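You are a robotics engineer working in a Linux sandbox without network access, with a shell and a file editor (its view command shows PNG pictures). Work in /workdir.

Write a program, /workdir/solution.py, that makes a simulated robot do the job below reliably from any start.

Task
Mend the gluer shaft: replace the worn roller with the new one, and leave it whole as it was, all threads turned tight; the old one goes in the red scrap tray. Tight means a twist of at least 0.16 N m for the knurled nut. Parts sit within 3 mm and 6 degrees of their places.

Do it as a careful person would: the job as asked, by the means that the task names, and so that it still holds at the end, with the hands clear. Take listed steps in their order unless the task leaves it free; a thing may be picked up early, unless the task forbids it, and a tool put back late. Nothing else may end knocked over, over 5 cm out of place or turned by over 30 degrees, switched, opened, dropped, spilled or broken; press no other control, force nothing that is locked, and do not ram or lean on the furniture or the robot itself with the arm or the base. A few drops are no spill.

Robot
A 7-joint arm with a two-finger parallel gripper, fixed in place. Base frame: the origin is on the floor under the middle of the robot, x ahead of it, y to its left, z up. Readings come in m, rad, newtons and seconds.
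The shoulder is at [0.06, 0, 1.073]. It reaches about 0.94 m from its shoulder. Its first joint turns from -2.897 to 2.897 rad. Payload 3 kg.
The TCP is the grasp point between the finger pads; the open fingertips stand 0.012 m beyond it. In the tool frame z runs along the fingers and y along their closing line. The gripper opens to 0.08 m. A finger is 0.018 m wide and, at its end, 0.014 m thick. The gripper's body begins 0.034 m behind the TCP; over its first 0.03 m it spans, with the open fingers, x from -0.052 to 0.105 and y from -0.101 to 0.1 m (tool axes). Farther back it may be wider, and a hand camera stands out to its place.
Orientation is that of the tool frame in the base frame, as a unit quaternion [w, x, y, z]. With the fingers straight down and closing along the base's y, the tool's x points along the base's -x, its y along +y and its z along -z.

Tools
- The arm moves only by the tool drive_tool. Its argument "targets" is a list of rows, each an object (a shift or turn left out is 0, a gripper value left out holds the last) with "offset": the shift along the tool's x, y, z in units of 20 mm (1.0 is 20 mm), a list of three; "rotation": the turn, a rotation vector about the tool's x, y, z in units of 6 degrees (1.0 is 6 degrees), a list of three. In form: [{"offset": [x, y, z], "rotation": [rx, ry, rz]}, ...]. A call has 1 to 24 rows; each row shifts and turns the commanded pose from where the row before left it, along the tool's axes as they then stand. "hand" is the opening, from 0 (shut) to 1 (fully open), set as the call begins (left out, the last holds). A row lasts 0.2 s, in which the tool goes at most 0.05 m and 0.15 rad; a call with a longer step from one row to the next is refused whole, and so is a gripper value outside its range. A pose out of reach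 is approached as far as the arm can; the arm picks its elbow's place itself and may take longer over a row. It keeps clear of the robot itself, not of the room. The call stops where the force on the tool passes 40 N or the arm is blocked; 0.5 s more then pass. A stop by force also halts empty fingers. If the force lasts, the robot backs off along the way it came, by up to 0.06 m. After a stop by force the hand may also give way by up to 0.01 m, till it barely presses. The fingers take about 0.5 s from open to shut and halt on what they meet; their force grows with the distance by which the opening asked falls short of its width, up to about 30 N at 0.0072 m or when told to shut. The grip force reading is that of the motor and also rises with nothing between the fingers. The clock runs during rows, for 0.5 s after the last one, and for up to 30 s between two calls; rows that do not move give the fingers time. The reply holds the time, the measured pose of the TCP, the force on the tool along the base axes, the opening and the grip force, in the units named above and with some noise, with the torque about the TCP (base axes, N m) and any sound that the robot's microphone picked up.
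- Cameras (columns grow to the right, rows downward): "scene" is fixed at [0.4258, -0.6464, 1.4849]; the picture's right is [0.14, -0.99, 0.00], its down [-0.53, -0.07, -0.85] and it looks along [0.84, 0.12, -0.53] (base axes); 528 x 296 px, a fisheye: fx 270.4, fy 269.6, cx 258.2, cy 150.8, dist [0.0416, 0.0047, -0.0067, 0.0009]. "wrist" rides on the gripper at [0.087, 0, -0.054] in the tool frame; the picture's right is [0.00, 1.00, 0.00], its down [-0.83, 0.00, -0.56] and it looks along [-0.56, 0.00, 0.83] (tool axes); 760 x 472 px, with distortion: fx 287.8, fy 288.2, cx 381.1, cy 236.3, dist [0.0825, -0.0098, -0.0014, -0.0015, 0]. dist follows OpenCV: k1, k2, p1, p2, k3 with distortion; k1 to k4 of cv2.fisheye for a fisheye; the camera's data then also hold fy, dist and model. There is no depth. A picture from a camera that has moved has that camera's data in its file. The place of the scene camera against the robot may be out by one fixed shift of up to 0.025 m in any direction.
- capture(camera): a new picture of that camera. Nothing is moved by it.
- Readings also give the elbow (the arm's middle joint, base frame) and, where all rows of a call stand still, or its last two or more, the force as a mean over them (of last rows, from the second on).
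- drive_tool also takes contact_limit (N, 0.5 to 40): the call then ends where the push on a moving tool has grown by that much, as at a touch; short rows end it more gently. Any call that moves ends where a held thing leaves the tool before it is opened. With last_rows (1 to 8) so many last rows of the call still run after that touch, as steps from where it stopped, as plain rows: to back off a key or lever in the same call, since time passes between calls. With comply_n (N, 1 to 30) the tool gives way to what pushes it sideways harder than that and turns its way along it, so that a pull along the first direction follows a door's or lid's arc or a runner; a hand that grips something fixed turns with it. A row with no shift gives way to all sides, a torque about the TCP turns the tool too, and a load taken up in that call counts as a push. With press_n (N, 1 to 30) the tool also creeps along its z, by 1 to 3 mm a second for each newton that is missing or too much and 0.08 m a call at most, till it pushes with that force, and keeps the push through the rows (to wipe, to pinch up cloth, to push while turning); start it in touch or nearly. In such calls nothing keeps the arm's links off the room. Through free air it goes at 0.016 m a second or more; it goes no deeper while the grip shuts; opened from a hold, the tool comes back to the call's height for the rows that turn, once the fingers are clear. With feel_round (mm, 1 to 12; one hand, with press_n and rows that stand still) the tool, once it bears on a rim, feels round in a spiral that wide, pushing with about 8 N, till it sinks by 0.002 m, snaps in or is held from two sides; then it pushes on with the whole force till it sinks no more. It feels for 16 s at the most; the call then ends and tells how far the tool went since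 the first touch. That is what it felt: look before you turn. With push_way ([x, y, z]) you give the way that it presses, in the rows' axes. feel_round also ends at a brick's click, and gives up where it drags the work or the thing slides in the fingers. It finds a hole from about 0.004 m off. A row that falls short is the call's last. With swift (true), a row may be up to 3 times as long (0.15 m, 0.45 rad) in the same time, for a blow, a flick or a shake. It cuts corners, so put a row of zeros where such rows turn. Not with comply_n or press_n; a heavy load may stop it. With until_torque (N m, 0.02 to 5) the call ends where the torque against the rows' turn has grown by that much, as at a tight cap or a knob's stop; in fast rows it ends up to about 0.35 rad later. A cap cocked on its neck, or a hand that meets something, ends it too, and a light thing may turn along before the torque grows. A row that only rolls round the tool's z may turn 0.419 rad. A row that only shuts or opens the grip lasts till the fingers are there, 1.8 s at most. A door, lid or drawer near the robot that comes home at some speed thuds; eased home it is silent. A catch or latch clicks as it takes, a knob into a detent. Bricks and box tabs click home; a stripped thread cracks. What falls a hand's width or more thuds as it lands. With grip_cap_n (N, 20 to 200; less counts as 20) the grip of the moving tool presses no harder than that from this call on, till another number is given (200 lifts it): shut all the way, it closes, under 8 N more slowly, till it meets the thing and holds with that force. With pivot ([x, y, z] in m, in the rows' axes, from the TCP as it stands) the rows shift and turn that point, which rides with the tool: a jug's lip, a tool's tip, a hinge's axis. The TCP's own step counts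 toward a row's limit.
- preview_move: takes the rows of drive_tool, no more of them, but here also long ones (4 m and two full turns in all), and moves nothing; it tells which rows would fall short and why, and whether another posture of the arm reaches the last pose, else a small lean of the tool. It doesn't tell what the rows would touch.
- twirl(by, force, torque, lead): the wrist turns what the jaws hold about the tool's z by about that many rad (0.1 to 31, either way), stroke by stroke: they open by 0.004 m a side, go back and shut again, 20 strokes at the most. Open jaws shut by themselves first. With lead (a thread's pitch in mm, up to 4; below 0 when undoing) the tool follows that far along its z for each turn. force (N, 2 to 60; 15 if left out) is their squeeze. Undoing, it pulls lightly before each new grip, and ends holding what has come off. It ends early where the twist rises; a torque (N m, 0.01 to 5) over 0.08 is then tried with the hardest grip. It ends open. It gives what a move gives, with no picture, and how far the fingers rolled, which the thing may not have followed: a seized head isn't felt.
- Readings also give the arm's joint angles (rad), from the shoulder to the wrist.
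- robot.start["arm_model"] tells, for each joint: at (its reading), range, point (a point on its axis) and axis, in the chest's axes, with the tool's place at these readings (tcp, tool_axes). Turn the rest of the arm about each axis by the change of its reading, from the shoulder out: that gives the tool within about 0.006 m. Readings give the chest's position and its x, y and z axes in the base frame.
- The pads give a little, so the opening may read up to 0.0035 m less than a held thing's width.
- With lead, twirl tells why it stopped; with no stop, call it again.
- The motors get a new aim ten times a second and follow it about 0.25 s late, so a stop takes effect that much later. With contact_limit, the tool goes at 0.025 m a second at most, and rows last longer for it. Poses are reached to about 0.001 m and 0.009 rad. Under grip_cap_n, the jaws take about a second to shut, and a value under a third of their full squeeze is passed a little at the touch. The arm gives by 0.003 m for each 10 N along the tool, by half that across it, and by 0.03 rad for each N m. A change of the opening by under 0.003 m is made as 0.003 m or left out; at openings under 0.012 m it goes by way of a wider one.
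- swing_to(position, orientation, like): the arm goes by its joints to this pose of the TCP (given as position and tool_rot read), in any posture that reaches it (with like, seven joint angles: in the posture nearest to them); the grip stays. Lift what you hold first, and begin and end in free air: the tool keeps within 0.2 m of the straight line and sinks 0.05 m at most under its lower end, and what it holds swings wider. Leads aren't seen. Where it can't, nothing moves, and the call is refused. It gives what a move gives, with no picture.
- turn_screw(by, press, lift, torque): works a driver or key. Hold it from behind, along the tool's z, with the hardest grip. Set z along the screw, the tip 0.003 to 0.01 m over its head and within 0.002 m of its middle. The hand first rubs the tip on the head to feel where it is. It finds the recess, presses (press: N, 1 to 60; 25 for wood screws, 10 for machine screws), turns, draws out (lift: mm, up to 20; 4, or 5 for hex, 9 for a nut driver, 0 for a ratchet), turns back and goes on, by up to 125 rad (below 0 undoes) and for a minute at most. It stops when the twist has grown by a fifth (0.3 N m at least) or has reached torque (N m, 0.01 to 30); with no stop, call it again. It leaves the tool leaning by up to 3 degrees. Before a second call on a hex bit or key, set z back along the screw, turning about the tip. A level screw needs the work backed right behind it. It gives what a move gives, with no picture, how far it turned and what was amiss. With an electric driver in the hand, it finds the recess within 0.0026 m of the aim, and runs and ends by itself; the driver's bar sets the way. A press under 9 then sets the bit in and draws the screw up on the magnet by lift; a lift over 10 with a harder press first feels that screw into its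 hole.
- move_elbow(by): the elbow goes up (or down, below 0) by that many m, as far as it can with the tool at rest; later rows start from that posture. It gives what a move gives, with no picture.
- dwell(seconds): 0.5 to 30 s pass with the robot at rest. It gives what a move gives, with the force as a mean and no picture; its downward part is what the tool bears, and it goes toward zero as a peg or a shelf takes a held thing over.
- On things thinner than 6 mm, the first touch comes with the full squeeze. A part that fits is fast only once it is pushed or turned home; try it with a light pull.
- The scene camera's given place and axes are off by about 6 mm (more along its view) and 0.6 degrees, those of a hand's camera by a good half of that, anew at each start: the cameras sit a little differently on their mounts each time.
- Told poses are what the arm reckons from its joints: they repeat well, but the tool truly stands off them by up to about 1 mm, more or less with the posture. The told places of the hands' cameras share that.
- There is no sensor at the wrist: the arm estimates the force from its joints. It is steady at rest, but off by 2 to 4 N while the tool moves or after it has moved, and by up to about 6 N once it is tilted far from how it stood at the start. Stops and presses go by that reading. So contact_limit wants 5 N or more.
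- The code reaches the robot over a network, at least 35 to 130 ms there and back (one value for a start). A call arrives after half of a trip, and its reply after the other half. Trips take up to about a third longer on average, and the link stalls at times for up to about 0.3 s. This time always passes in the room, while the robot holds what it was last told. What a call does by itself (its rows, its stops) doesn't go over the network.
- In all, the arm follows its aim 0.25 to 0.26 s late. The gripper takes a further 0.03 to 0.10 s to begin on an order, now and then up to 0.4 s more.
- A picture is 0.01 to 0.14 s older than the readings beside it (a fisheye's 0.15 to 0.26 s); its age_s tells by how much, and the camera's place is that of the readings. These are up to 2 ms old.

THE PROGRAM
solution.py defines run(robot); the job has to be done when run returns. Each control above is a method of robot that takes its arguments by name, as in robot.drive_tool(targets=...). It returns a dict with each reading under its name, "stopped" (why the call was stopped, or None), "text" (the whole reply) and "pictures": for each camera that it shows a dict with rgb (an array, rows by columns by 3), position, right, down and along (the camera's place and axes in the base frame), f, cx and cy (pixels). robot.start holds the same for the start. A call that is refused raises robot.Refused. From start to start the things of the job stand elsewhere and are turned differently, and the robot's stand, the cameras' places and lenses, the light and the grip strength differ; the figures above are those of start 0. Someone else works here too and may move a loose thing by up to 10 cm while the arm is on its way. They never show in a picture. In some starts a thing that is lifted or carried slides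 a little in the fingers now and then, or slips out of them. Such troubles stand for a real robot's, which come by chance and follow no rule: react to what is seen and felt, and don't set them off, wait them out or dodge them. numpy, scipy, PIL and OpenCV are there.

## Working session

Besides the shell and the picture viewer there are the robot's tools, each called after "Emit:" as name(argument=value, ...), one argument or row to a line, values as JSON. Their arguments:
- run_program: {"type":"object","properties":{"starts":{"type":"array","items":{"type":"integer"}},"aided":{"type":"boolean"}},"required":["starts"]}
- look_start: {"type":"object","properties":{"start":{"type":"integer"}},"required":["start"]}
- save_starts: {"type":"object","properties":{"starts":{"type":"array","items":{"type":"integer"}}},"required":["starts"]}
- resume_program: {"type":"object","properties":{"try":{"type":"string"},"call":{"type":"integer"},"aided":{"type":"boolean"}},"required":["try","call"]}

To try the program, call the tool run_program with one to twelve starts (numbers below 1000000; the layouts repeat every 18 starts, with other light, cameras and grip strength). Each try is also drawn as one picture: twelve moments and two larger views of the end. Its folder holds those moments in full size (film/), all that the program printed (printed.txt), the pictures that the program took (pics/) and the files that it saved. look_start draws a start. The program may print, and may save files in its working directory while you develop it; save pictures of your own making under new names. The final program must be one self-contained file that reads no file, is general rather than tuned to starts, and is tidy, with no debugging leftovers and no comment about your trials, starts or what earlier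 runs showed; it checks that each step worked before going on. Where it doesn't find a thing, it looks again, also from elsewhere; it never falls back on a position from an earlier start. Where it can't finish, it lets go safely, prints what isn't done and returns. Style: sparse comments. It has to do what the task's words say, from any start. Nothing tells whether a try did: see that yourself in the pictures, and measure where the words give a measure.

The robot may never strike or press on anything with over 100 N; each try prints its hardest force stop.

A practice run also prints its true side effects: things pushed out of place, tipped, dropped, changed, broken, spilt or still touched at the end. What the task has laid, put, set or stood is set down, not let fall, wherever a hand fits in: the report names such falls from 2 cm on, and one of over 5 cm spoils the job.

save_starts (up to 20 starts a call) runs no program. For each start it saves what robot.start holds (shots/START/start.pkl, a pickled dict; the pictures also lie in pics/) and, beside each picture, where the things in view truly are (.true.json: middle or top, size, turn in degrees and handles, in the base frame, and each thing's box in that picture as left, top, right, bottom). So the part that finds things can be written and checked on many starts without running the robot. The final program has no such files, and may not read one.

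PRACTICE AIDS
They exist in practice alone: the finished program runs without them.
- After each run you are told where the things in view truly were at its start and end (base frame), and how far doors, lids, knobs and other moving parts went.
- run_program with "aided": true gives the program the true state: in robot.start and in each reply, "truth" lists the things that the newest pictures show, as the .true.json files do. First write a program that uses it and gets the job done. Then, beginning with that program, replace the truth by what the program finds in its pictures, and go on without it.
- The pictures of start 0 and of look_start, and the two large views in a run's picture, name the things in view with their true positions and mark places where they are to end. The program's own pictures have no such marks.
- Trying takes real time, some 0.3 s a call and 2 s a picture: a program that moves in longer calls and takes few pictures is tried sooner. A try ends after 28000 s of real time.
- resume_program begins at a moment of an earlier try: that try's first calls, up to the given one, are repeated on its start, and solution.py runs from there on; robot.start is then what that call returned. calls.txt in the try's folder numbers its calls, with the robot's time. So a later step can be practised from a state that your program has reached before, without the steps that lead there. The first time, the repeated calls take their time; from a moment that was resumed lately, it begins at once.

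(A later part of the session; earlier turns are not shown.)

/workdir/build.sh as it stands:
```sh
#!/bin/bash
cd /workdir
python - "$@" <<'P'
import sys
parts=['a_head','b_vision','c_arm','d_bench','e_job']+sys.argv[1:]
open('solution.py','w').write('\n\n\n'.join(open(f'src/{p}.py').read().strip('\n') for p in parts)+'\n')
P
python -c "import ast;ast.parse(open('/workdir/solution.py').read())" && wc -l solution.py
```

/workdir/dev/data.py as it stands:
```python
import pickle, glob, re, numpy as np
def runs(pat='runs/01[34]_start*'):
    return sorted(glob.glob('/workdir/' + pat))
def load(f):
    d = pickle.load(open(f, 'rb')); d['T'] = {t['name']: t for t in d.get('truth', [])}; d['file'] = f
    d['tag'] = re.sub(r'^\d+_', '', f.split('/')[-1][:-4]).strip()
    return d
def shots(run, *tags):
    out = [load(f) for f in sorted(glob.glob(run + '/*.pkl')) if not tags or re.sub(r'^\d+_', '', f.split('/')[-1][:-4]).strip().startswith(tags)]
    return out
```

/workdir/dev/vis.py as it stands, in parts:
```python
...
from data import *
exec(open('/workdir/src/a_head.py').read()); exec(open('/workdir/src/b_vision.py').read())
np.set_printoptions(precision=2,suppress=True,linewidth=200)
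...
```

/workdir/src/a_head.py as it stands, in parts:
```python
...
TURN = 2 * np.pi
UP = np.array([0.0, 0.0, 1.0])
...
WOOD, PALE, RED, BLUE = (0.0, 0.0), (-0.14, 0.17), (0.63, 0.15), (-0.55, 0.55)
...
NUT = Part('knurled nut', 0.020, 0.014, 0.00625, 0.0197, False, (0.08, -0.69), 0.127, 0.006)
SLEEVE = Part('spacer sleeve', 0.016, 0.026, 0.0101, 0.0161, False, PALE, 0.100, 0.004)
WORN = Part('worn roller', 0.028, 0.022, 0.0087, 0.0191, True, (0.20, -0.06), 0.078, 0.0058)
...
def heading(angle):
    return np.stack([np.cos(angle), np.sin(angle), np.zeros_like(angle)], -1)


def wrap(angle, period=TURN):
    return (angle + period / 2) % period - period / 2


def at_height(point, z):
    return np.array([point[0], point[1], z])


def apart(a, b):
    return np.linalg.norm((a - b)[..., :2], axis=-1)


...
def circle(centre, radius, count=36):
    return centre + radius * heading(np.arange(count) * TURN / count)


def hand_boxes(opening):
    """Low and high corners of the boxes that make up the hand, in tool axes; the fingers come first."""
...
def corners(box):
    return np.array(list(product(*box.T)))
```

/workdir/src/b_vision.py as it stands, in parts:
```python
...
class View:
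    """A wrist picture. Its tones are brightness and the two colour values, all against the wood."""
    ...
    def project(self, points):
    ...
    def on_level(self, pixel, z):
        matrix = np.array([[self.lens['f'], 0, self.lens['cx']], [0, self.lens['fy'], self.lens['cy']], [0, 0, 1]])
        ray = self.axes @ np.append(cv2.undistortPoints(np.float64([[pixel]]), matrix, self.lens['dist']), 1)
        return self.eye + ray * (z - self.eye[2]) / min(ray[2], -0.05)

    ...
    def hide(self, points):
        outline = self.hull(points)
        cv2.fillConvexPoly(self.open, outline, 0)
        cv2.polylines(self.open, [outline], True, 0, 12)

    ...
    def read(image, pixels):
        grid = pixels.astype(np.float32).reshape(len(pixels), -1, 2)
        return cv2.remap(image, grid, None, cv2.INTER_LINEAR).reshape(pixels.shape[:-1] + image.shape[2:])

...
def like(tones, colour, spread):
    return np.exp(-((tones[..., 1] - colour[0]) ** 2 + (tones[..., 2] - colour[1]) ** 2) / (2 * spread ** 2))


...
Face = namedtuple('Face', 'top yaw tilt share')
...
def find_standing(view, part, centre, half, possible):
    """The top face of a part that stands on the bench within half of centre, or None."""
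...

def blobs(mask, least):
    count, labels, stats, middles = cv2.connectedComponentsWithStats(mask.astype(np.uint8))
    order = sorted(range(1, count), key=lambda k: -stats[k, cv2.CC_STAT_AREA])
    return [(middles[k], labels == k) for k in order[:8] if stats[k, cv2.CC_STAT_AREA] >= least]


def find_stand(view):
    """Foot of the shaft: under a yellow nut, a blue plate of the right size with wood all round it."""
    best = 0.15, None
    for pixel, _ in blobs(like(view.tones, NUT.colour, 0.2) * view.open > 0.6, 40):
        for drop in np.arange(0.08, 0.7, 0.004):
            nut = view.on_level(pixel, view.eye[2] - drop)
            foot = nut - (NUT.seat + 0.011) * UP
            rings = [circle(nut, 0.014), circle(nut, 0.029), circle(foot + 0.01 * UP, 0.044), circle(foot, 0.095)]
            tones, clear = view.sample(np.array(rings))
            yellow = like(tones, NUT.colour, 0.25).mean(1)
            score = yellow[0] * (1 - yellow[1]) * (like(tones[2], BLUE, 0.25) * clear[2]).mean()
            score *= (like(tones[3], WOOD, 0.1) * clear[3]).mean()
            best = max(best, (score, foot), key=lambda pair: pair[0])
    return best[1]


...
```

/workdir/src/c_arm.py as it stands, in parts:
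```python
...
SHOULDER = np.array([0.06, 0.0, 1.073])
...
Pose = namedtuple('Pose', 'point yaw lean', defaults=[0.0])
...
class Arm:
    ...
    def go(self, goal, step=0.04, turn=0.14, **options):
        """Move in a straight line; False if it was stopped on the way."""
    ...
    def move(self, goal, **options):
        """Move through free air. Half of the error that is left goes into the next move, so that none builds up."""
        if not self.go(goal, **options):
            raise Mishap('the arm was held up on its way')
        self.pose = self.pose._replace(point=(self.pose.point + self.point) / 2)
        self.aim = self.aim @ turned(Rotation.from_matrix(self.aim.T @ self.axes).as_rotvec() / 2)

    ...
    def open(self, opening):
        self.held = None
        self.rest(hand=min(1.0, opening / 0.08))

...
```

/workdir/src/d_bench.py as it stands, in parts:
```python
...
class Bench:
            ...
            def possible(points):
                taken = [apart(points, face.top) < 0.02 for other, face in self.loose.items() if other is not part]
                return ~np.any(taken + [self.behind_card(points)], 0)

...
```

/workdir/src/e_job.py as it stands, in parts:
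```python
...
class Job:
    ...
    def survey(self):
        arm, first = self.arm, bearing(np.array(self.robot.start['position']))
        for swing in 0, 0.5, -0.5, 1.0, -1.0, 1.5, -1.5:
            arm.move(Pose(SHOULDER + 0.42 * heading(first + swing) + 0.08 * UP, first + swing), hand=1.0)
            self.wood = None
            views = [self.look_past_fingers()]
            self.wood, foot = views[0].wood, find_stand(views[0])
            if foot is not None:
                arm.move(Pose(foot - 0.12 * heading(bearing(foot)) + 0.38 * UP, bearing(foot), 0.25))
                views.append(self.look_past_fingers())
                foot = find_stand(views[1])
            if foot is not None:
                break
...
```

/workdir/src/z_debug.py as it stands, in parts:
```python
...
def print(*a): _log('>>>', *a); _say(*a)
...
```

Emit:
run_program(
  starts=[2,9,11],
  aided=true,
)

```text
start 2: the program ran to its end; ended at 238 s after 162 calls; force stops 0; side effects: none; picture: runs/019_start2/film.png
truly, at the start (base frame, m): shaft collar middle [0.675, 0.05, 0.776], turned -90.0 degrees; belt roller middle [0.675, 0.05, 0.793], turned -90.0 degrees; short spacer sleeve middle [0.675, 0.05, 0.811], turned -90.0 degrees; new roller middle [0.601, -0.075, 0.751], turned -86.0 degrees; long spacer sleeve middle [0.675, 0.05, 0.853], turned -90.0 degrees; knurled nut middle [0.675, 0.05, 0.874], turned -90.0 degrees; worn roller middle [0.675, 0.05, 0.829], turned -90.0 degrees; red scrap tray top [0.76, -0.13, 0.744], turned -90.0 degrees; scrap tray middle [0.76, -0.13, 0.752], turned -90.0 degrees
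truly, at the end (base frame, m): shaft collar middle [0.675, 0.05, 0.776], turned -90.0 degrees; belt roller middle [0.675, 0.05, 0.793], turned -90.0 degrees; short spacer sleeve middle [0.675, 0.05, 0.811], turned -90.0 degrees; new roller middle [0.601, -0.075, 0.751], turned -86.0 degrees; knurled nut middle [0.563, 0.25, 0.76], turned -67.0 degrees; worn roller middle [0.693, 0.23, 0.768], turned 131.0 degrees; red scrap tray top [0.76, -0.13, 0.744], turned -90.0 degrees; leaflet middle [0.994, 0.044, 0.873], turned -80.0 degrees; scrap tray middle [0.76, -0.13, 0.752], turned -90.0 degrees
The new roller is on the shaft, the nut is tight and the worn roller is in the scrap tray.

start 9: the program ran to its end; ended at 238 s after 162 calls; force stops 0; side effects: none; picture: runs/019_start9/film.png
truly, at the start (base frame, m): shaft collar middle [0.625, 0.25, 0.776], turned -90.0 degrees; belt roller middle [0.625, 0.25, 0.793], turned -90.0 degrees; short spacer sleeve middle [0.625, 0.25, 0.811], turned -90.0 degrees; new roller middle [0.6, -0.032, 0.751], turned -168.0 degrees; long spacer sleeve middle [0.625, 0.25, 0.853], turned -90.0 degrees; knurled nut middle [0.625, 0.25, 0.874], turned -90.0 degrees; worn roller middle [0.625, 0.25, 0.829], turned -90.0 degrees; red scrap tray top [0.516, 0.163, 0.744], turned -165.0 degrees
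truly, at the end (base frame, m): shaft collar middle [0.625, 0.25, 0.776], turned -90.0 degrees; belt roller middle [0.625, 0.25, 0.793], turned -90.0 degrees; short spacer sleeve middle [0.625, 0.25, 0.811], turned -90.0 degrees; new roller middle [0.6, -0.032, 0.751], turned -168.0 degrees; long spacer sleeve middle [0.716, 0.083, 0.755], turned 99.0 degrees; knurled nut middle [0.581, 0.35, 0.76], turned 131.0 degrees; worn roller middle [0.436, 0.33, 0.768], turned 133.0 degrees; red scrap tray top [0.516, 0.163, 0.744], turned -165.0 degrees; scrap tray middle [0.516, 0.163, 0.752], turned -165.0 degrees
The new roller is on the shaft, the nut is tight and the worn roller is in the scrap tray.

start 11: the program ran to its end; ended at 81 s after 49 calls; force stops 0; side effects: none; picture: runs/019_start11/film.png
truly, at the start (base frame, m): shaft collar middle [0.477, 0.477, 0.776], turned -45.0 degrees; belt roller middle [0.477, 0.477, 0.793], turned -45.0 degrees; short spacer sleeve middle [0.477, 0.477, 0.811], turned -45.0 degrees; new roller middle [0.343, 0.436, 0.751], turned -72.0 degrees; long spacer sleeve middle [0.477, 0.477, 0.853], turned -45.0 degrees; knurled nut middle [0.477, 0.477, 0.874], turned -45.0 degrees; worn roller middle [0.477, 0.477, 0.829], turned -45.0 degrees; red scrap tray top [0.626, 0.369, 0.744], turned -155.0 degrees
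truly, at the end (base frame, m): belt roller middle [0.477, 0.477, 0.793], turned -45.0 degrees; new roller middle [0.343, 0.436, 0.751], turned -72.0 degrees; long spacer sleeve middle [0.477, 0.477, 0.853], turned -45.0 degrees; knurled nut middle [0.477, 0.477, 0.874], turned -45.0 degrees; worn roller middle [0.477, 0.477, 0.829], turned -45.0 degrees; red scrap tray top [0.626, 0.369, 0.744], turned -155.0 degrees
Trying again: the arm was held up on its way.
Trying again: the arm was held up on its way.
Trying again: the arm was held up on its way.
Trying again: the arm was held up on its way.
Trying again: the arm was held up on its way.
Trying again: the arm was held up on its way.
Trying again: the arm was held up on its way.
Trying again: the arm was held up on its way.
Trying again: the arm was held up on its way.
Trying again: the arm was held up on its way.
Stopped: the arm was held up on its way. Not done: find the shaft, a, b, c, d.
```

```bash
cd /workdir; head -12 runs/019_start11/log.txt | cut -c1-330; for s in 2 9; do grep -h "LAID\|set_down.feel\|heard" runs/019_start$s/log.txt | cut -c1-200; done; python - <<'P'
import sys; sys.path.insert(0,'dev')
from data import *
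for r in ('runs/019_start2','runs/019_start9'):
    for d in shots(r):
        print(d['file'][-16:], d['time'], *[f"{n.split()[-2]}{d['T'][n]['centre']}t{d['T'][n]['tilt']}" for n in ('knurled nut','long spacer sleeve','worn roller') if n in d['T'] and d['T'][n]['centre'][2]<0.8])
P
```

```text
#1 3.0 survey n=12 {'hand': 1.0} p=[0.0464, 0.42, 1.1526] F=[1.3, -0.2, 2.3] Tz=0.03 w=0.08 g=0.0 q3=0.222  
#2 SHOT 1 survey.look_past_fingers.look
      find_stand None (0.0s)
#3 6.8 survey n=6 {'hand': 1.0} p=[-0.1427, 0.3651, 1.1527] F=[0.0, -2.3, 2.4] Tz=-0.02 w=0.08 g=0.1 q3=-0.614  ["out of reach, approached as far as the arm can: row 6 (row 6: the arm would meet the robot's body; short by 0.012 m and 0.035 rad)"]
>>> Trying again: the arm was held up on its way.
#4 9.0 recover.rest n=8  p=[-0.1421, 0.3647, 1.1531] F=[-0.2, -2.6, 3.1] Tz=0.03 w=0.08 g=0.0 q3=-0.613  
#5 9.9 recover.open.rest n=1 {'hand': 1.0} p=[-0.1421, 0.3647, 1.1531] F=[-0.2, -2.5, 3.1] Tz=0.03 w=0.08 g=0.0 q3=-0.613  
#6 11.7 survey n=5 {'hand': 1.0} p=[0.0469, 0.4197, 1.1538] F=[-0.8, -0.9, 2.3] Tz=-0.13 w=0.08 g=0.1 q3=-0.574  
#7 SHOT 2 survey.look_past_fingers.look
      find_stand None (0.0s)
#8 14.4 survey n=6 {'hand': 1.0} p=[-0.1441, 0.3638, 1.1533] F=[-0.8, -1.2, 2.0] Tz=-0.04 w=0.08 g=0.0 q3=-0.621  ["out of reach, approached as far as the arm can: row 6 (row 6: the arm would meet the robot's body; short by 0.01 m and 0.017 rad)"]
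>>> Trying again: the arm was held up on its way.
#78 126.5 _lay.park.set_down.feel n=18 {'contact_limit': 6} p=[0.5852, 0.2059, 0.7662] F=[-2.2, 0.8, 2.6] Tz=0.05 w=0.0392 g=28.0 q3=0.176  
LAID knurled nut 0.38985168511605905 [0.5848 0.2055 0.9309]
#99 160.0 _lay.park.set_down.feel n=18 {'contact_limit': 6} p=[0.4983, 0.086, 0.7614] F=[-1.7, 0.5, 0.6] Tz=-0.12 w=0.0305 g=28.4 q3=-0.08 STOP stopped in row 18: the force on the tool changed by as m
LAID spacer sleeve 0.2100269165925171 [0.4983 0.0853 0.9305]
#121 196.6 _lay.park.set_down.feel n=18 {'contact_limit': 6} p=[0.6943, 0.2286, 0.7746] F=[-1.2, 0.3, 2.9] Tz=-0.27 w=0.0552 g=27.9 q3=0.216  
LAID worn roller 0.7221870200063683 [0.6932 0.2282 0.9303]
#78 127.8 _lay.park.set_down.feel n=18 {'contact_limit': 6} p=[0.536, 0.4053, 0.7653] F=[-0.4, -0.1, 2.0] Tz=-0.09 w=0.039 g=42.9 q3=0.073 STOP stopped in row 18: the force on the tool changed by as m
LAID knurled nut 0.7238615248108318 [0.5352 0.4059 0.9284]
#99 160.6 _lay.park.set_down.feel n=18 {'contact_limit': 6} p=[0.7147, 0.0935, 0.7601] F=[0.7, 1.9, 1.4] Tz=-0.08 w=0.031 g=43.5 q3=-0.019 STOP stopped in row 18: the force on the tool changed by as m
LAID spacer sleeve 0.16049630855077435 [0.7154 0.0937 0.9285]
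#121 196.8 _lay.park.set_down.feel n=18 {'contact_limit': 6} p=[0.4331, 0.3342, 0.7732] F=[0.1, 1.5, 1.3] Tz=0.01 w=0.055 g=43.1 q3=-0.035 STOP stopped in row 18: the force on the tool changed by as m
LAID worn roller 0.7484507667299448 [0.432  0.3342 0.9291]Traceback (most recent call last):
  File "<stdin>", line 5, in <module>
KeyError: 'time'
```

```bash
cd /workdir; python - <<'P'
import sys; sys.path.insert(0,'dev')
from data import *
for r in ('runs/019_start2','runs/019_start9'):
    for d in shots(r)[7:]:
        print(d['file'][-16:], d['last']['time'], *[f"{n.split()[-2]}{d['T'][n]['centre']}t{d['T'][n]['tilt']}" for n in ('knurled nut','long spacer sleeve','worn roller') if n in d['T'] and d['T'][n]['centre'][2]<0.8])
import pickle
for s in range(18):
    d=pickle.load(open(f'shots/{s}/start.pkl','rb')); p=d['position']; print(s, np.round(p,2), round(np.arctan2(p[1],p[0]-.06),2), np.round(d['joint angles'],1), end=' | ' if s%2==0 else '\n')
P
```

```text
art2/08__lay.pkl 101.6
art2/09__lay.pkl 120.9
art2/10__lay.pkl 129.3 knurled[0.563, 0.25, 0.76]t90
art2/11__lay.pkl 133.2 knurled[0.563, 0.25, 0.76]t90
art2/12__lay.pkl 153.9 knurled[0.563, 0.25, 0.76]t90
art2/13__lay.pkl 162.8 knurled[0.563, 0.25, 0.76]t90 spacer[0.5, 0.086, 0.756]t90
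art2/14__lay.pkl 167.4 knurled[0.563, 0.25, 0.76]t90 spacer[0.5, 0.086, 0.756]t90
art2/15__lay.pkl 190.7 knurled[0.563, 0.25, 0.76]t90 spacer[0.5, 0.086, 0.756]t90
art2/16__lay.pkl 199.8 knurled[0.563, 0.25, 0.76]t90 spacer[0.5, 0.086, 0.756]t90 worn[0.693, 0.23, 0.768]t90
rt2/17__tour.pkl 202.7 knurled[0.563, 0.25, 0.76]t90 spacer[0.5, 0.086, 0.756]t90 worn[0.693, 0.23, 0.768]t90
rt2/18__tour.pkl 206.3 knurled[0.563, 0.25, 0.76]t90 spacer[0.5, 0.086, 0.756]t90 worn[0.693, 0.23, 0.768]t90
rt2/19__tour.pkl 209.1 knurled[0.563, 0.25, 0.76]t90 spacer[0.5, 0.086, 0.756]t90 worn[0.693, 0.23, 0.768]t90
rt2/20__tour.pkl 211.0 knurled[0.563, 0.25, 0.76]t90 spacer[0.5, 0.086, 0.756]t90 worn[0.693, 0.23, 0.768]t90
rt2/21__tour.pkl 214.9 knurled[0.563, 0.25, 0.76]t90 spacer[0.5, 0.086, 0.756]t90 worn[0.693, 0.23, 0.768]t90
rt2/22__tour.pkl 218.6 knurled[0.563, 0.25, 0.76]t90 spacer[0.5, 0.086, 0.756]t90 worn[0.693, 0.23, 0.768]t90
rt2/23__tour.pkl 221.3 knurled[0.563, 0.25, 0.76]t90 spacer[0.5, 0.086, 0.756]t90 worn[0.693, 0.23, 0.768]t90
rt2/24__tour.pkl 223.3 knurled[0.563, 0.25, 0.76]t90 spacer[0.5, 0.086, 0.756]t90 worn[0.693, 0.23, 0.768]t90
rt2/25__tour.pkl 226.9 knurled[0.563, 0.25, 0.76]t90 spacer[0.5, 0.086, 0.756]t90 worn[0.693, 0.23, 0.768]t90
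rt2/26__tour.pkl 230.3 knurled[0.563, 0.25, 0.76]t90 spacer[0.5, 0.086, 0.756]t90 worn[0.693, 0.23, 0.768]t90
rt2/27__tour.pkl 233.3 knurled[0.563, 0.25, 0.76]t90 spacer[0.5, 0.086, 0.756]t90 worn[0.693, 0.23, 0.768]t90
rt2/28__tour.pkl 235.0 knurled[0.563, 0.25, 0.76]t90 spacer[0.5, 0.086, 0.756]t90 worn[0.693, 0.23, 0.768]t90
art9/08__lay.pkl 103.3
art9/09__lay.pkl 122.2
art9/10__lay.pkl 130.4 knurled[0.579, 0.352, 0.76]t90
art9/11__lay.pkl 133.9 knurled[0.581, 0.35, 0.76]t90
art9/12__lay.pkl 154.7 knurled[0.581, 0.35, 0.76]t90
art9/13__lay.pkl 163.3 knurled[0.581, 0.35, 0.76]t90 spacer[0.716, 0.083, 0.755]t90
art9/14__lay.pkl 167.0 knurled[0.581, 0.35, 0.76]t90 spacer[0.716, 0.083, 0.755]t90
art9/15__lay.pkl 190.5 knurled[0.581, 0.35, 0.76]t90 spacer[0.716, 0.083, 0.755]t90
art9/16__lay.pkl 199.4 knurled[0.581, 0.35, 0.76]t90 spacer[0.716, 0.083, 0.755]t90 worn[0.436, 0.33, 0.768]t90
rt9/17__tour.pkl 202.6 knurled[0.581, 0.35, 0.76]t90 spacer[0.716, 0.083, 0.755]t90 worn[0.436, 0.33, 0.768]t90
rt9/18__tour.pkl 206.2 knurled[0.581, 0.35, 0.76]t90 spacer[0.716, 0.083, 0.755]t90 worn[0.436, 0.33, 0.768]t90
rt9/19__tour.pkl 208.9 knurled[0.581, 0.35, 0.76]t90 spacer[0.716, 0.083, 0.755]t90 worn[0.436, 0.33, 0.768]t90
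rt9/20__tour.pkl 210.7 knurled[0.581, 0.35, 0.76]t90 spacer[0.716, 0.083, 0.755]t90 worn[0.436, 0.33, 0.768]t90
rt9/21__tour.pkl 215.0 knurled[0.581, 0.35, 0.76]t90 spacer[0.716, 0.083, 0.755]t90 worn[0.436, 0.33, 0.768]t90
rt9/22__tour.pkl 218.6 knurled[0.581, 0.35, 0.76]t90 spacer[0.716, 0.083, 0.755]t90 worn[0.436, 0.33, 0.768]t90
rt9/23__tour.pkl 221.5 knurled[0.581, 0.35, 0.76]t90 spacer[0.716, 0.083, 0.755]t90 worn[0.436, 0.33, 0.768]t90
rt9/24__tour.pkl 223.3 knurled[0.581, 0.35, 0.76]t90 spacer[0.716, 0.083, 0.755]t90 worn[0.436, 0.33, 0.768]t90
rt9/25__tour.pkl 227.8 knurled[0.581, 0.35, 0.76]t90 spacer[0.716, 0.083, 0.755]t90 worn[0.436, 0.33, 0.768]t90
rt9/26__tour.pkl 231.4 knurled[0.581, 0.35, 0.76]t90 spacer[0.716, 0.083, 0.755]t90 worn[0.436, 0.33, 0.768]t90
rt9/27__tour.pkl 234.1 knurled[0.581, 0.35, 0.76]t90 spacer[0.716, 0.083, 0.755]t90 worn[0.436, 0.33, 0.768]t90
rt9/28__tour.pkl 236.0 knurled[0.581, 0.35, 0.76]t90 spacer[0.716, 0.083, 0.755]t90 worn[0.436, 0.33, 0.768]t90
0 [0.46 0.02 1.11] 0.05 [ 0.  -0.5  0.   2.5  0.   1.2  0. ] | 1 [0.15 0.36 1.13] 1.33 [ 1.3 -0.6 -0.   2.5  0.   1.2  1.3]
2 [ 0.53 -0.12  1.12] -0.24 [-0.1 -0.2 -0.2  2.2 -0.   1.2 -0.2] | 3 [0.44 0.17 1.16] 0.42 [ 0.4 -0.5  0.   2.3  0.   1.3  0.4]
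4 [0.3  0.47 1.1 ] 1.09 [ 1.1 -0.1  0.   2.1  0.   1.1  1.1] | 5 [0.27 0.49 1.14] 1.17 [ 1.2 -0.1  0.   2.   0.   1.2  1.2]
6 [0.48 0.23 1.14] 0.51 [ 0.5 -0.2  0.   2.2  0.   1.2  0.5] | 7 [0.44 0.04 1.11] 0.09 [ 0.1 -0.6  0.   2.5  0.   1.2  0.1]
8 [0.28 0.4  1.14] 1.08 [ 1.2 -0.3 -0.1  2.2 -0.   1.2  1.1] | 9 [0.33 0.36 1.14] 0.94 [ 0.9 -0.3  0.   2.3  0.   1.2  0.9]
10 [0.13 0.41 1.16] 1.41 [ 1.4 -0.4  0.   2.3  0.   1.3  1.4] | 11 [0.05 0.44 1.09] 1.6 [ 1.1 -0.4  0.5  2.4  0.2  1.1  1.4]
12 [0.45 0.15 1.16] 0.36 [ 0.3 -0.4  0.   2.3  0.   1.3  0.3] | 13 [ 0.55 -0.    1.17] -0.01 [ 0.  -0.2 -0.   2.1 -0.   1.3 -0. ]
14 [0.53 0.17 1.14] 0.36 [ 0.4 -0.2  0.   2.1 -0.   1.2  0.4] | 15 [0.35 0.17 1.1 ] 0.52 [ 0.5 -0.7  0.   2.6  0.   1.2  0.5]
16 [0.37 0.32 1.13] 0.81 [ 0.8 -0.4  0.   2.3  0.   1.2  0.8] | 17 [0.44 0.08 1.08] 0.2 [ 0.2 -0.5  0.   2.5  0.   1.1  0.2]
```

```bash
cd /workdir; ls runs/019_start11/pics | head -3; cat dev/mont.py; python dev/mont.py 0,760,0,472,1,2 runs/019_start11/01_survey.pkl runs/019_start9/17__tour.pkl runs/019_start9/22__tour.pkl runs/019_start9/28__tour.pkl
```

```text
000_scene.json
000_scene.png
000_wrist.json
import sys, pickle, cv2, numpy as np
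def load(f):
    d = pickle.load(open(f, 'rb')); p = d['pictures']; p = p['wrist'] if 'wrist' in p else p['scene']
    return p['rgb'][..., ::-1]
if __name__ == '__main__':
    crop = [int(v) for v in sys.argv[1].split(',')]  # x0,x1,y0,y1,scale,cols
    ims = [load(f) if f.endswith('pkl') else cv2.imread(f) for f in sys.argv[2:]]
    ims = [cv2.resize(i[crop[2]:crop[3], crop[0]:crop[1]], None, fx=crop[4], fy=crop[4], interpolation=cv2.INTER_CUBIC) for i in ims]
    c = crop[5]
    while len(ims) % c: ims.append(ims[0] * 0)
    cv2.imwrite('/tmp/a.png', np.vstack([np.hstack(ims[i:i + c]) for i in range(0, len(ims), c)]))
```

View /tmp/a.png

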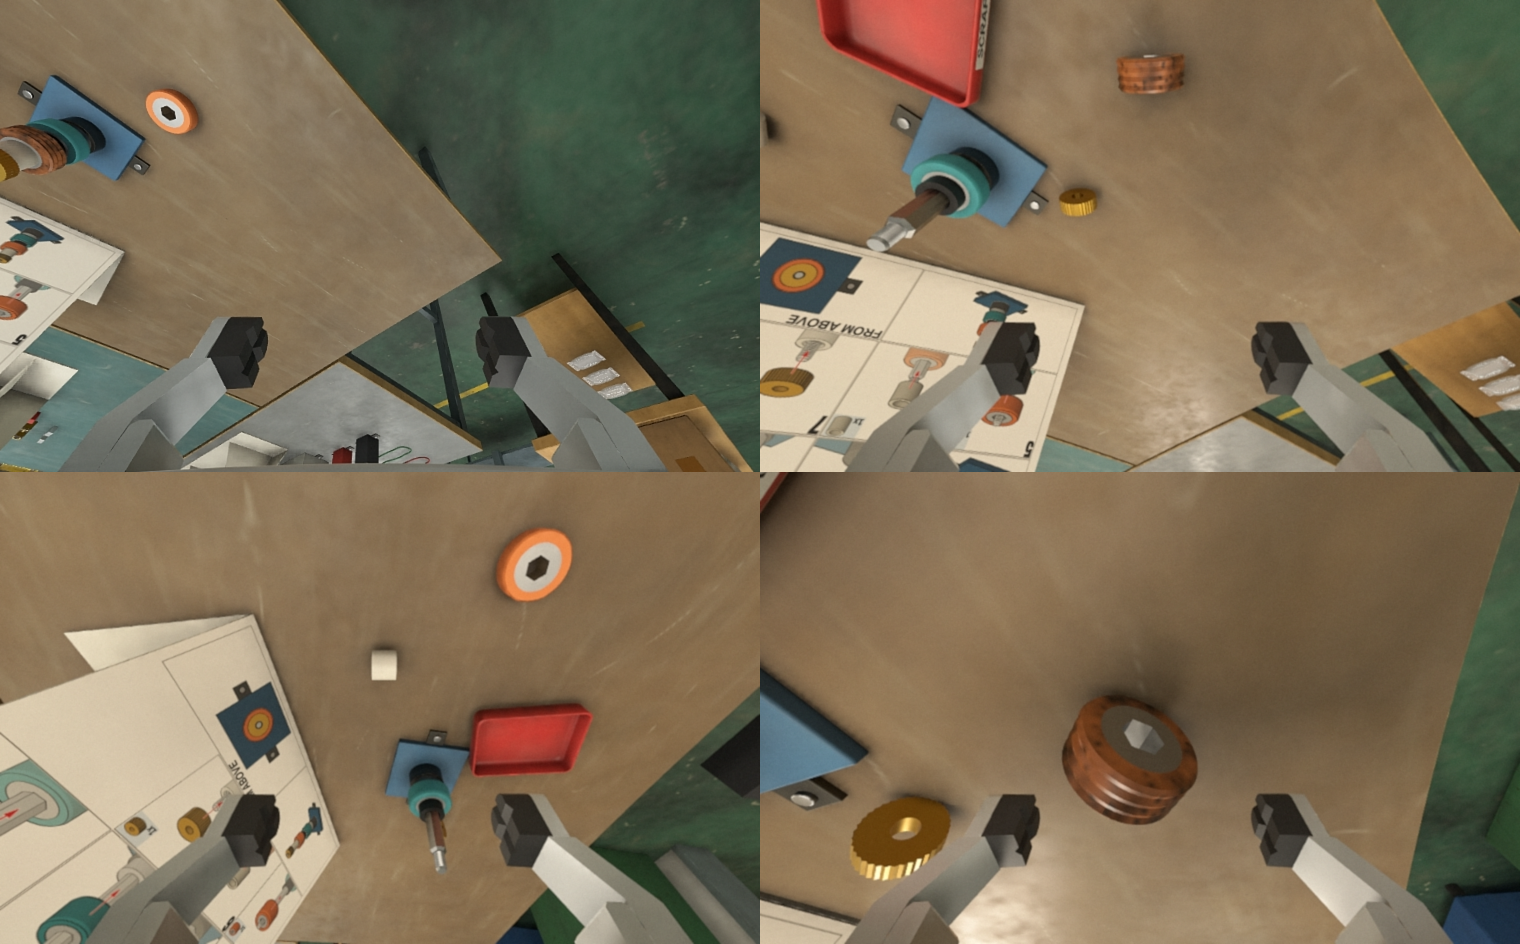

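```bash
cd /workdir; python - <<'P'
def sub(path, old, new, n=1):
    s=open(path).read(); assert s.count(old)==n, (old, s.count(old)); open(path,'w').write(s.replace(old,new))
A,B,C,D,E='src/a_head.py','src/b_vision.py','src/c_arm.py','src/d_bench.py','src/e_job.py'
sub(E,"""        for swing in 0, 0.5, -0.5, 1.0, -1.0, 1.5, -1.5:
            arm.move(Pose(SHOULDER + 0.42 * heading(first + swing) + 0.08 * UP, first + swing), hand=1.0)
""","""        sides = np.clip(first, -1.5, 1.5) - np.sign(first or 1) * np.array([0, 0.5, -0.5, 1, -1, 1.5, 2, 2.5])
        for side in sides[np.abs(sides) < 1.8]:
            for turn in np.linspace(arm.pose.yaw, side, 2 + int(abs(side - arm.pose.yaw) / 0.8))[1:]:
                arm.go(Pose(SHOULDER + 0.44 * heading(turn) + 0.08 * UP, turn), hand=1.0)
""")
sub(B,"""def find_stand(view):""",'''def find_lying(view, part, bench, possible):
    """A part on its side, or None. Its top is given as if it stood upright round its middle; its yaw is its axis."""
    def outline(middle, yaw):
        ring = circle(0, part.radius, 20)[:, :2] @ [heading(yaw + TURN / 4), UP]
        ends = [middle + ring + side * part.height * heading(yaw) for side in (-0.5, 0.5)]
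        return cv2.convexHull(view.project(np.vstack(ends)).astype(np.float32))

    def centroid(polygon):
        moments = cv2.moments(polygon)
        return np.array([moments['m10'], moments['m01']]) / max(moments['m00'], 1e-6)

    rivals = [like(view.tones, colour, 1) for colour in (WOOD, RED, BLUE, PALE, NUT.colour) if colour != part.colour]
    mask = (like(view.tones, part.colour, 1) > np.max(rivals, 0)) & (view.open > 0)
    best = None
    for _, blob in blobs(cv2.morphologyEx(mask.astype(np.uint8), cv2.MORPH_OPEN, np.ones((3, 3))), 120, 30):
        shape = cv2.convexHull(cv2.findNonZero(blob.astype(np.uint8))).astype(np.float32)
        middle = view.on_level(centroid(shape), bench + part.radius)
        if apart(middle, view.eye) > 0.3 or not possible(middle):
            continue
        for yaw in np.arange(0, TURN / 2, 0.06):
            shifted = view.on_level(2 * centroid(shape) - centroid(outline(middle, yaw)), middle[2])
            model = outline(shifted, yaw)
            common = cv2.intersectConvexConvex(shape, model)[0]
            share = common / (cv2.contourArea(shape) + cv2.contourArea(model) - common)
            if share > (best.share if best else 0.3):
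                best = Face(shifted + part.height / 2 * UP, yaw, TURN / 4 * heading(yaw + TURN / 4), share)
    return best


def find_stand(view):''')
sub(B,"def blobs(mask, least):","def blobs(mask, least, most=8):")
sub(B,"order[:8]","order[:most]")
P
./build.sh; cat > dev/t12.py <<'P'
import sys,time; sys.path.insert(0,'/workdir'); sys.path.insert(0,'/workdir/dev')
from solution import *; from data import *
np.set_printoptions(precision=1,suppress=True)
N={NUT:'knurled nut',SLEEVE:'long spacer sleeve',WORN:'worn roller'}
tiles=[]
for r,yaws in (('runs/019_start2',(0.39,0.21,0.722)),('runs/019_start9',(0.724,0.16,0.748))):
  for d in shots(r,'_tour'):
    v=View(d['pictures']['wrist'],d['job']['wood'],d['job']['mount'])
    L=d['last']; ax=Rotation.from_quat(np.roll(L['tool_rot'],-1)).as_matrix()
    for box in hand_boxes(L['grip_width'])[:6]: v.hide(np.array(L['position'])+corners(box)@ax.T)
    row=d['file'][-12:-10]
    for (p,n),y in zip(N.items(),yaws):
        c=np.array(d['T'][n]['centre']) if n in d['T'] else None
        t=time.time(); f=find_lying(v,p,0.74,lambda q:True); t=time.time()-t
        s=c is not None and find_standing(v,p,at_height(c,.74),0.05,lambda q:True)
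        if f and c is not None and apart(f.top,c)<0.03: row+=f" | {n[-6:]} {(f.top-c)[:2]*1000} {np.degrees(wrap(f.yaw-y,np.pi)):4.0f} {f.share:.2f}{' STAND' if s else ''}"
        else: row+=f" | {n[-6:]} {'miss' if c is not None else '-'} {f.share if f else 0:.2f}{' STAND' if s else ''}"
    print(row,f'{t:.2f}s')
P
python dev/t12.py
```

```text
1286 solution.py
17 | ed nut [ 0.1 -0. ]   -2 0.93 | sleeve [-0.  -1.1]    2 0.97 | roller [ 1.3 -1.3]    7 0.96 0.03s
18 | ed nut [ 0.2 -0.7]    2 0.92 | sleeve [-1.  -0.4]    2 0.98 | roller [ 0.7 -1.2]   -4 0.96 0.02s
19 | ed nut [0.  0.2]   -2 0.96 | sleeve miss 0.75 | roller [ 0.4 -1. ]    7 0.96 0.02s
20 | ed nut [ 0.1 -1.7]   -2 0.89 | sleeve miss 0.47 | roller [-5.1  8.2]   76 0.86 0.01s
21 | ed nut [-0.3 -0.5]   -9 0.93 | sleeve [ 1.  -0.4]   -2 0.92 | roller miss 0.93 0.02s
22 | ed nut miss 0.00 | sleeve [0.2 0.5]   -2 0.92 | roller miss 0.00 0.02s
23 | ed nut [0.8 0.7]   -5 0.95 | sleeve [ 0.8 -0.1]   -2 0.95 | roller miss 0.91 0.02s
24 | ed nut [-1.  -5.8]  -24 0.82 | sleeve [-0.1 -0.2]    2 0.98 | roller miss 0.00 0.01s
25 | ed nut [0.6 0.4]   -2 0.92 | sleeve miss 0.77 | roller [ 1.1 -0.5]    3 0.96 0.02s
26 | ed nut [0.2 0.6]    2 0.95 | sleeve [-1.2  0.2]   -2 0.98 | roller [0.9 0.3]   -0 0.95 0.02s
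27 | ed nut [-0.4  0.7]    2 0.96 | sleeve miss 0.37 | roller [ 0.5 -0.3]   -0 0.96 0.02s
28 | ed nut miss 0.64 | sleeve miss 0.54 | roller [ 0.4 -0.1]   -4 0.96 0.02s
17 | ed nut [-0.2  0. ]    7 0.91 | sleeve miss 0.72 | roller [ 0.8 -1. ]    2 0.96 0.03s
18 | ed nut [ 4.5 -4.7]   -0 0.63 | sleeve miss 0.56 | roller [ 1.7 -1.2]   -2 0.97 0.01s
19 | ed nut [-0.1 -0.4]    3 0.93 | sleeve miss 0.49 | roller [ 0.8 10. ]   29 0.47 0.02s
20 | ed nut [-1.  -0.8]    3 0.97 | sleeve miss 0.59 | roller miss 0.00 0.02s
21 | ed nut [-1.7 -2.7]   -4 0.96 | sleeve miss 0.87 | roller miss 0.75 0.02s
22 | ed nut miss 0.73 | sleeve [ 0.3 -0.2]    1 0.93 | roller miss 0.81 0.03s
23 | ed nut miss 0.78 | sleeve [ 3.1 -0.6]   80 0.86 | roller miss 0.65 0.02s
24 | ed nut miss 0.48 | sleeve [ 6.  -0.3]  -89 0.80 | roller miss 0.36 0.04s
25 | ed nut [-0.8  0.8]   10 0.91 | sleeve miss 0.37 | roller [ 0.2 -0.3]    5 0.94 0.02s
26 | ed nut [0.1 0.2]   -4 0.93 | sleeve miss 0.47 | roller [ 1.2 -0.6]   -2 0.92 0.02s
27 | ed nut [-0.9 -0.4]    7 0.94 | sleeve miss 0.76 | roller [ 0.5 -1.2]    2 0.95 0.02s
28 | ed nut [-4.1 -3.9]   31 0.89 | sleeve miss 0.58 | roller [-0.4 -2.1]   -5 0.95 0.03s
```

```bash
cd /workdir; cat > dev/t13.py <<'P'
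import sys,time; sys.path.insert(0,'/workdir'); sys.path.insert(0,'/workdir/dev')
from solution import *; from data import *
N={NUT:'knurled nut',SLEEVE:'long spacer sleeve',WORN:'worn roller'}
tiles=[];masks=[]
for s,k,part in ((9,23,SLEEVE),(9,24,SLEEVE),(9,28,NUT),(9,21,SLEEVE),(2,20,WORN),(2,24,NUT),(9,18,NUT)):
    d=load(f'runs/019_start{s}/{k}__tour.pkl'); v=View(d['pictures']['wrist'],d['job']['wood'],d['job']['mount'])
    u=v.project(np.array(d['T'][N[part]]['centre'])) if N[part] in d['T'] else (380,236)
    rivals = [like(v.tones, c, 1) for c in (WOOD, RED, BLUE, PALE, NUT.colour) if c != part.colour]
    m=(like(v.tones, part.colour, 1) > np.max(rivals, 0))
    cut=lambda im: cv2.resize(cv2.getRectSubPix(im,(140,140),(float(u[0]),float(u[1]))),None,fx=1.3,fy=1.3)
    tiles.append(cut(np.ascontiguousarray(d['pictures']['wrist']['rgb'][...,::-1]))); masks.append(cut(np.dstack([m]*3).astype(np.uint8)*255))
cv2.imwrite('/tmp/a.png',np.vstack([np.hstack(tiles),np.hstack(masks)]))
P
python dev/t13.py
```

```text
(no output)
```

View /tmp/a.png

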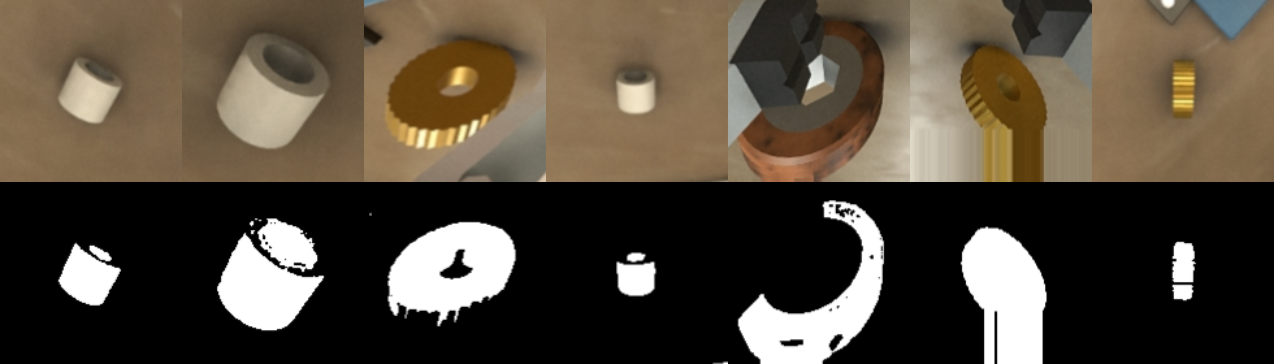

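```bash
cd /workdir; python - <<'P'
def sub(path, old, new, n=1):
    s=open(path).read(); assert s.count(old)==n, (old, s.count(old)); open(path,'w').write(s.replace(old,new))
A,B,C,D,E='src/a_head.py','src/b_vision.py','src/c_arm.py','src/d_bench.py','src/e_job.py'
sub(B,"""    mask = (like(view.tones, part.colour, 1) > np.max(rivals, 0)) & (view.open > 0)
    best = None
    for _, blob in blobs(cv2.morphologyEx(mask.astype(np.uint8), cv2.MORPH_OPEN, np.ones((3, 3))), 120, 30):
""","""    mask = np.uint8(view.open * like(view.tones, part.colour, 1) > np.max(rivals, 0) - 0.005)
    mask = cv2.morphologyEx(cv2.morphologyEx(mask, cv2.MORPH_OPEN, np.ones((3, 3))), cv2.MORPH_CLOSE, np.ones((5, 5)))
    best = None
    for _, blob in blobs(mask, 120, 30):
""")
P
./build.sh; python dev/t12.py
```

```text
1287 solution.py
17 | ed nut [ 0.2 -0.1]   -2 0.93 | sleeve [-0.1 -1.1]   -2 0.97 | roller [ 1.5 -1.1]    3 0.97 0.03s
18 | ed nut [ 0.2 -0.7]    2 0.92 | sleeve [-0.9 -0.3]    2 0.97 | roller [ 0.8 -1.1]   -4 0.96 0.02s
19 | ed nut [0.  0.2]   -2 0.96 | sleeve miss 0.75 | roller [ 0.5 -0.9]    3 0.97 0.02s
20 | ed nut [ 0.1 -1.7]   -2 0.89 | sleeve miss 0.54 | roller [-6.2  7. ]   76 0.84 0.02s
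21 | ed nut [-0.2 -0.5]   -5 0.93 | sleeve [ 0.4 -0.7]   -2 0.96 | roller miss 0.93 0.02s
22 | ed nut miss 0.00 | sleeve [0.1 0.7]   -2 0.94 | roller miss 0.00 0.02s
23 | ed nut [0.8 0.8]   -5 0.95 | sleeve [ 0.5 -0.3]   -2 0.97 | roller miss 0.92 0.02s
24 | ed nut [-1.1 -5.9]  -24 0.82 | sleeve [-0.3 -0.2]    2 0.98 | roller miss 0.00 0.01s
25 | ed nut [0.6 0.4]   -2 0.92 | sleeve miss 0.79 | roller [ 1.1 -0.5]    3 0.96 0.02s
26 | ed nut [0.2 0.6]    2 0.95 | sleeve [-1.2  0.3]   -2 0.98 | roller [0.9 0.3]   -0 0.96 0.01s
27 | ed nut [-0.4  0.7]    2 0.96 | sleeve miss 0.49 | roller [ 0.5 -0.3]   -0 0.96 0.02s
28 | ed nut miss 0.64 | sleeve miss 0.42 | roller [ 0.3 -0.2]   -4 0.96 0.02s
17 | ed nut [-0.1  0. ]    7 0.91 | sleeve miss 0.70 | roller [ 0.8 -0.9]    2 0.96 0.03s
18 | ed nut [ 0.6 -0.5]   -0 0.93 | sleeve miss 0.66 | roller [ 1.8 -1.3]   -2 0.96 0.02s
19 | ed nut [-0.1 -0.4]    3 0.94 | sleeve miss 0.43 | roller [ 0.8 10.1]   29 0.48 0.01s
20 | ed nut [-1.  -0.8]    3 0.97 | sleeve miss 0.59 | roller miss 0.00 0.03s
21 | ed nut [-1.7 -2.7]   -4 0.96 | sleeve [ 1.  -0.5]   -2 0.94 | roller miss 0.74 0.02s
22 | ed nut miss 0.73 | sleeve [-0.1 -0. ]    1 0.95 | roller miss 0.81 0.03s
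23 | ed nut miss 0.79 | sleeve [ 0.7 -0.6]    1 0.96 | roller miss 0.65 0.02s
24 | ed nut miss 0.50 | sleeve [-0.7 -0.8]    1 0.98 | roller miss 0.36 0.03s
25 | ed nut [-0.8  0.8]   10 0.91 | sleeve miss 0.51 | roller [ 0.2 -0.2]    2 0.96 0.02s
26 | ed nut [0.1 0.2]   -4 0.93 | sleeve miss 0.52 | roller [ 1.5 -0.4]   -5 0.88 0.02s
27 | ed nut [-0.8 -0.3]    7 0.94 | sleeve miss 0.76 | roller [ 0.4 -1.2]    2 0.97 0.03s
28 | ed nut [-3.6 -3.5]   31 0.91 | sleeve miss 0.52 | roller [-0.4 -2.1]   -5 0.95 0.04s
```

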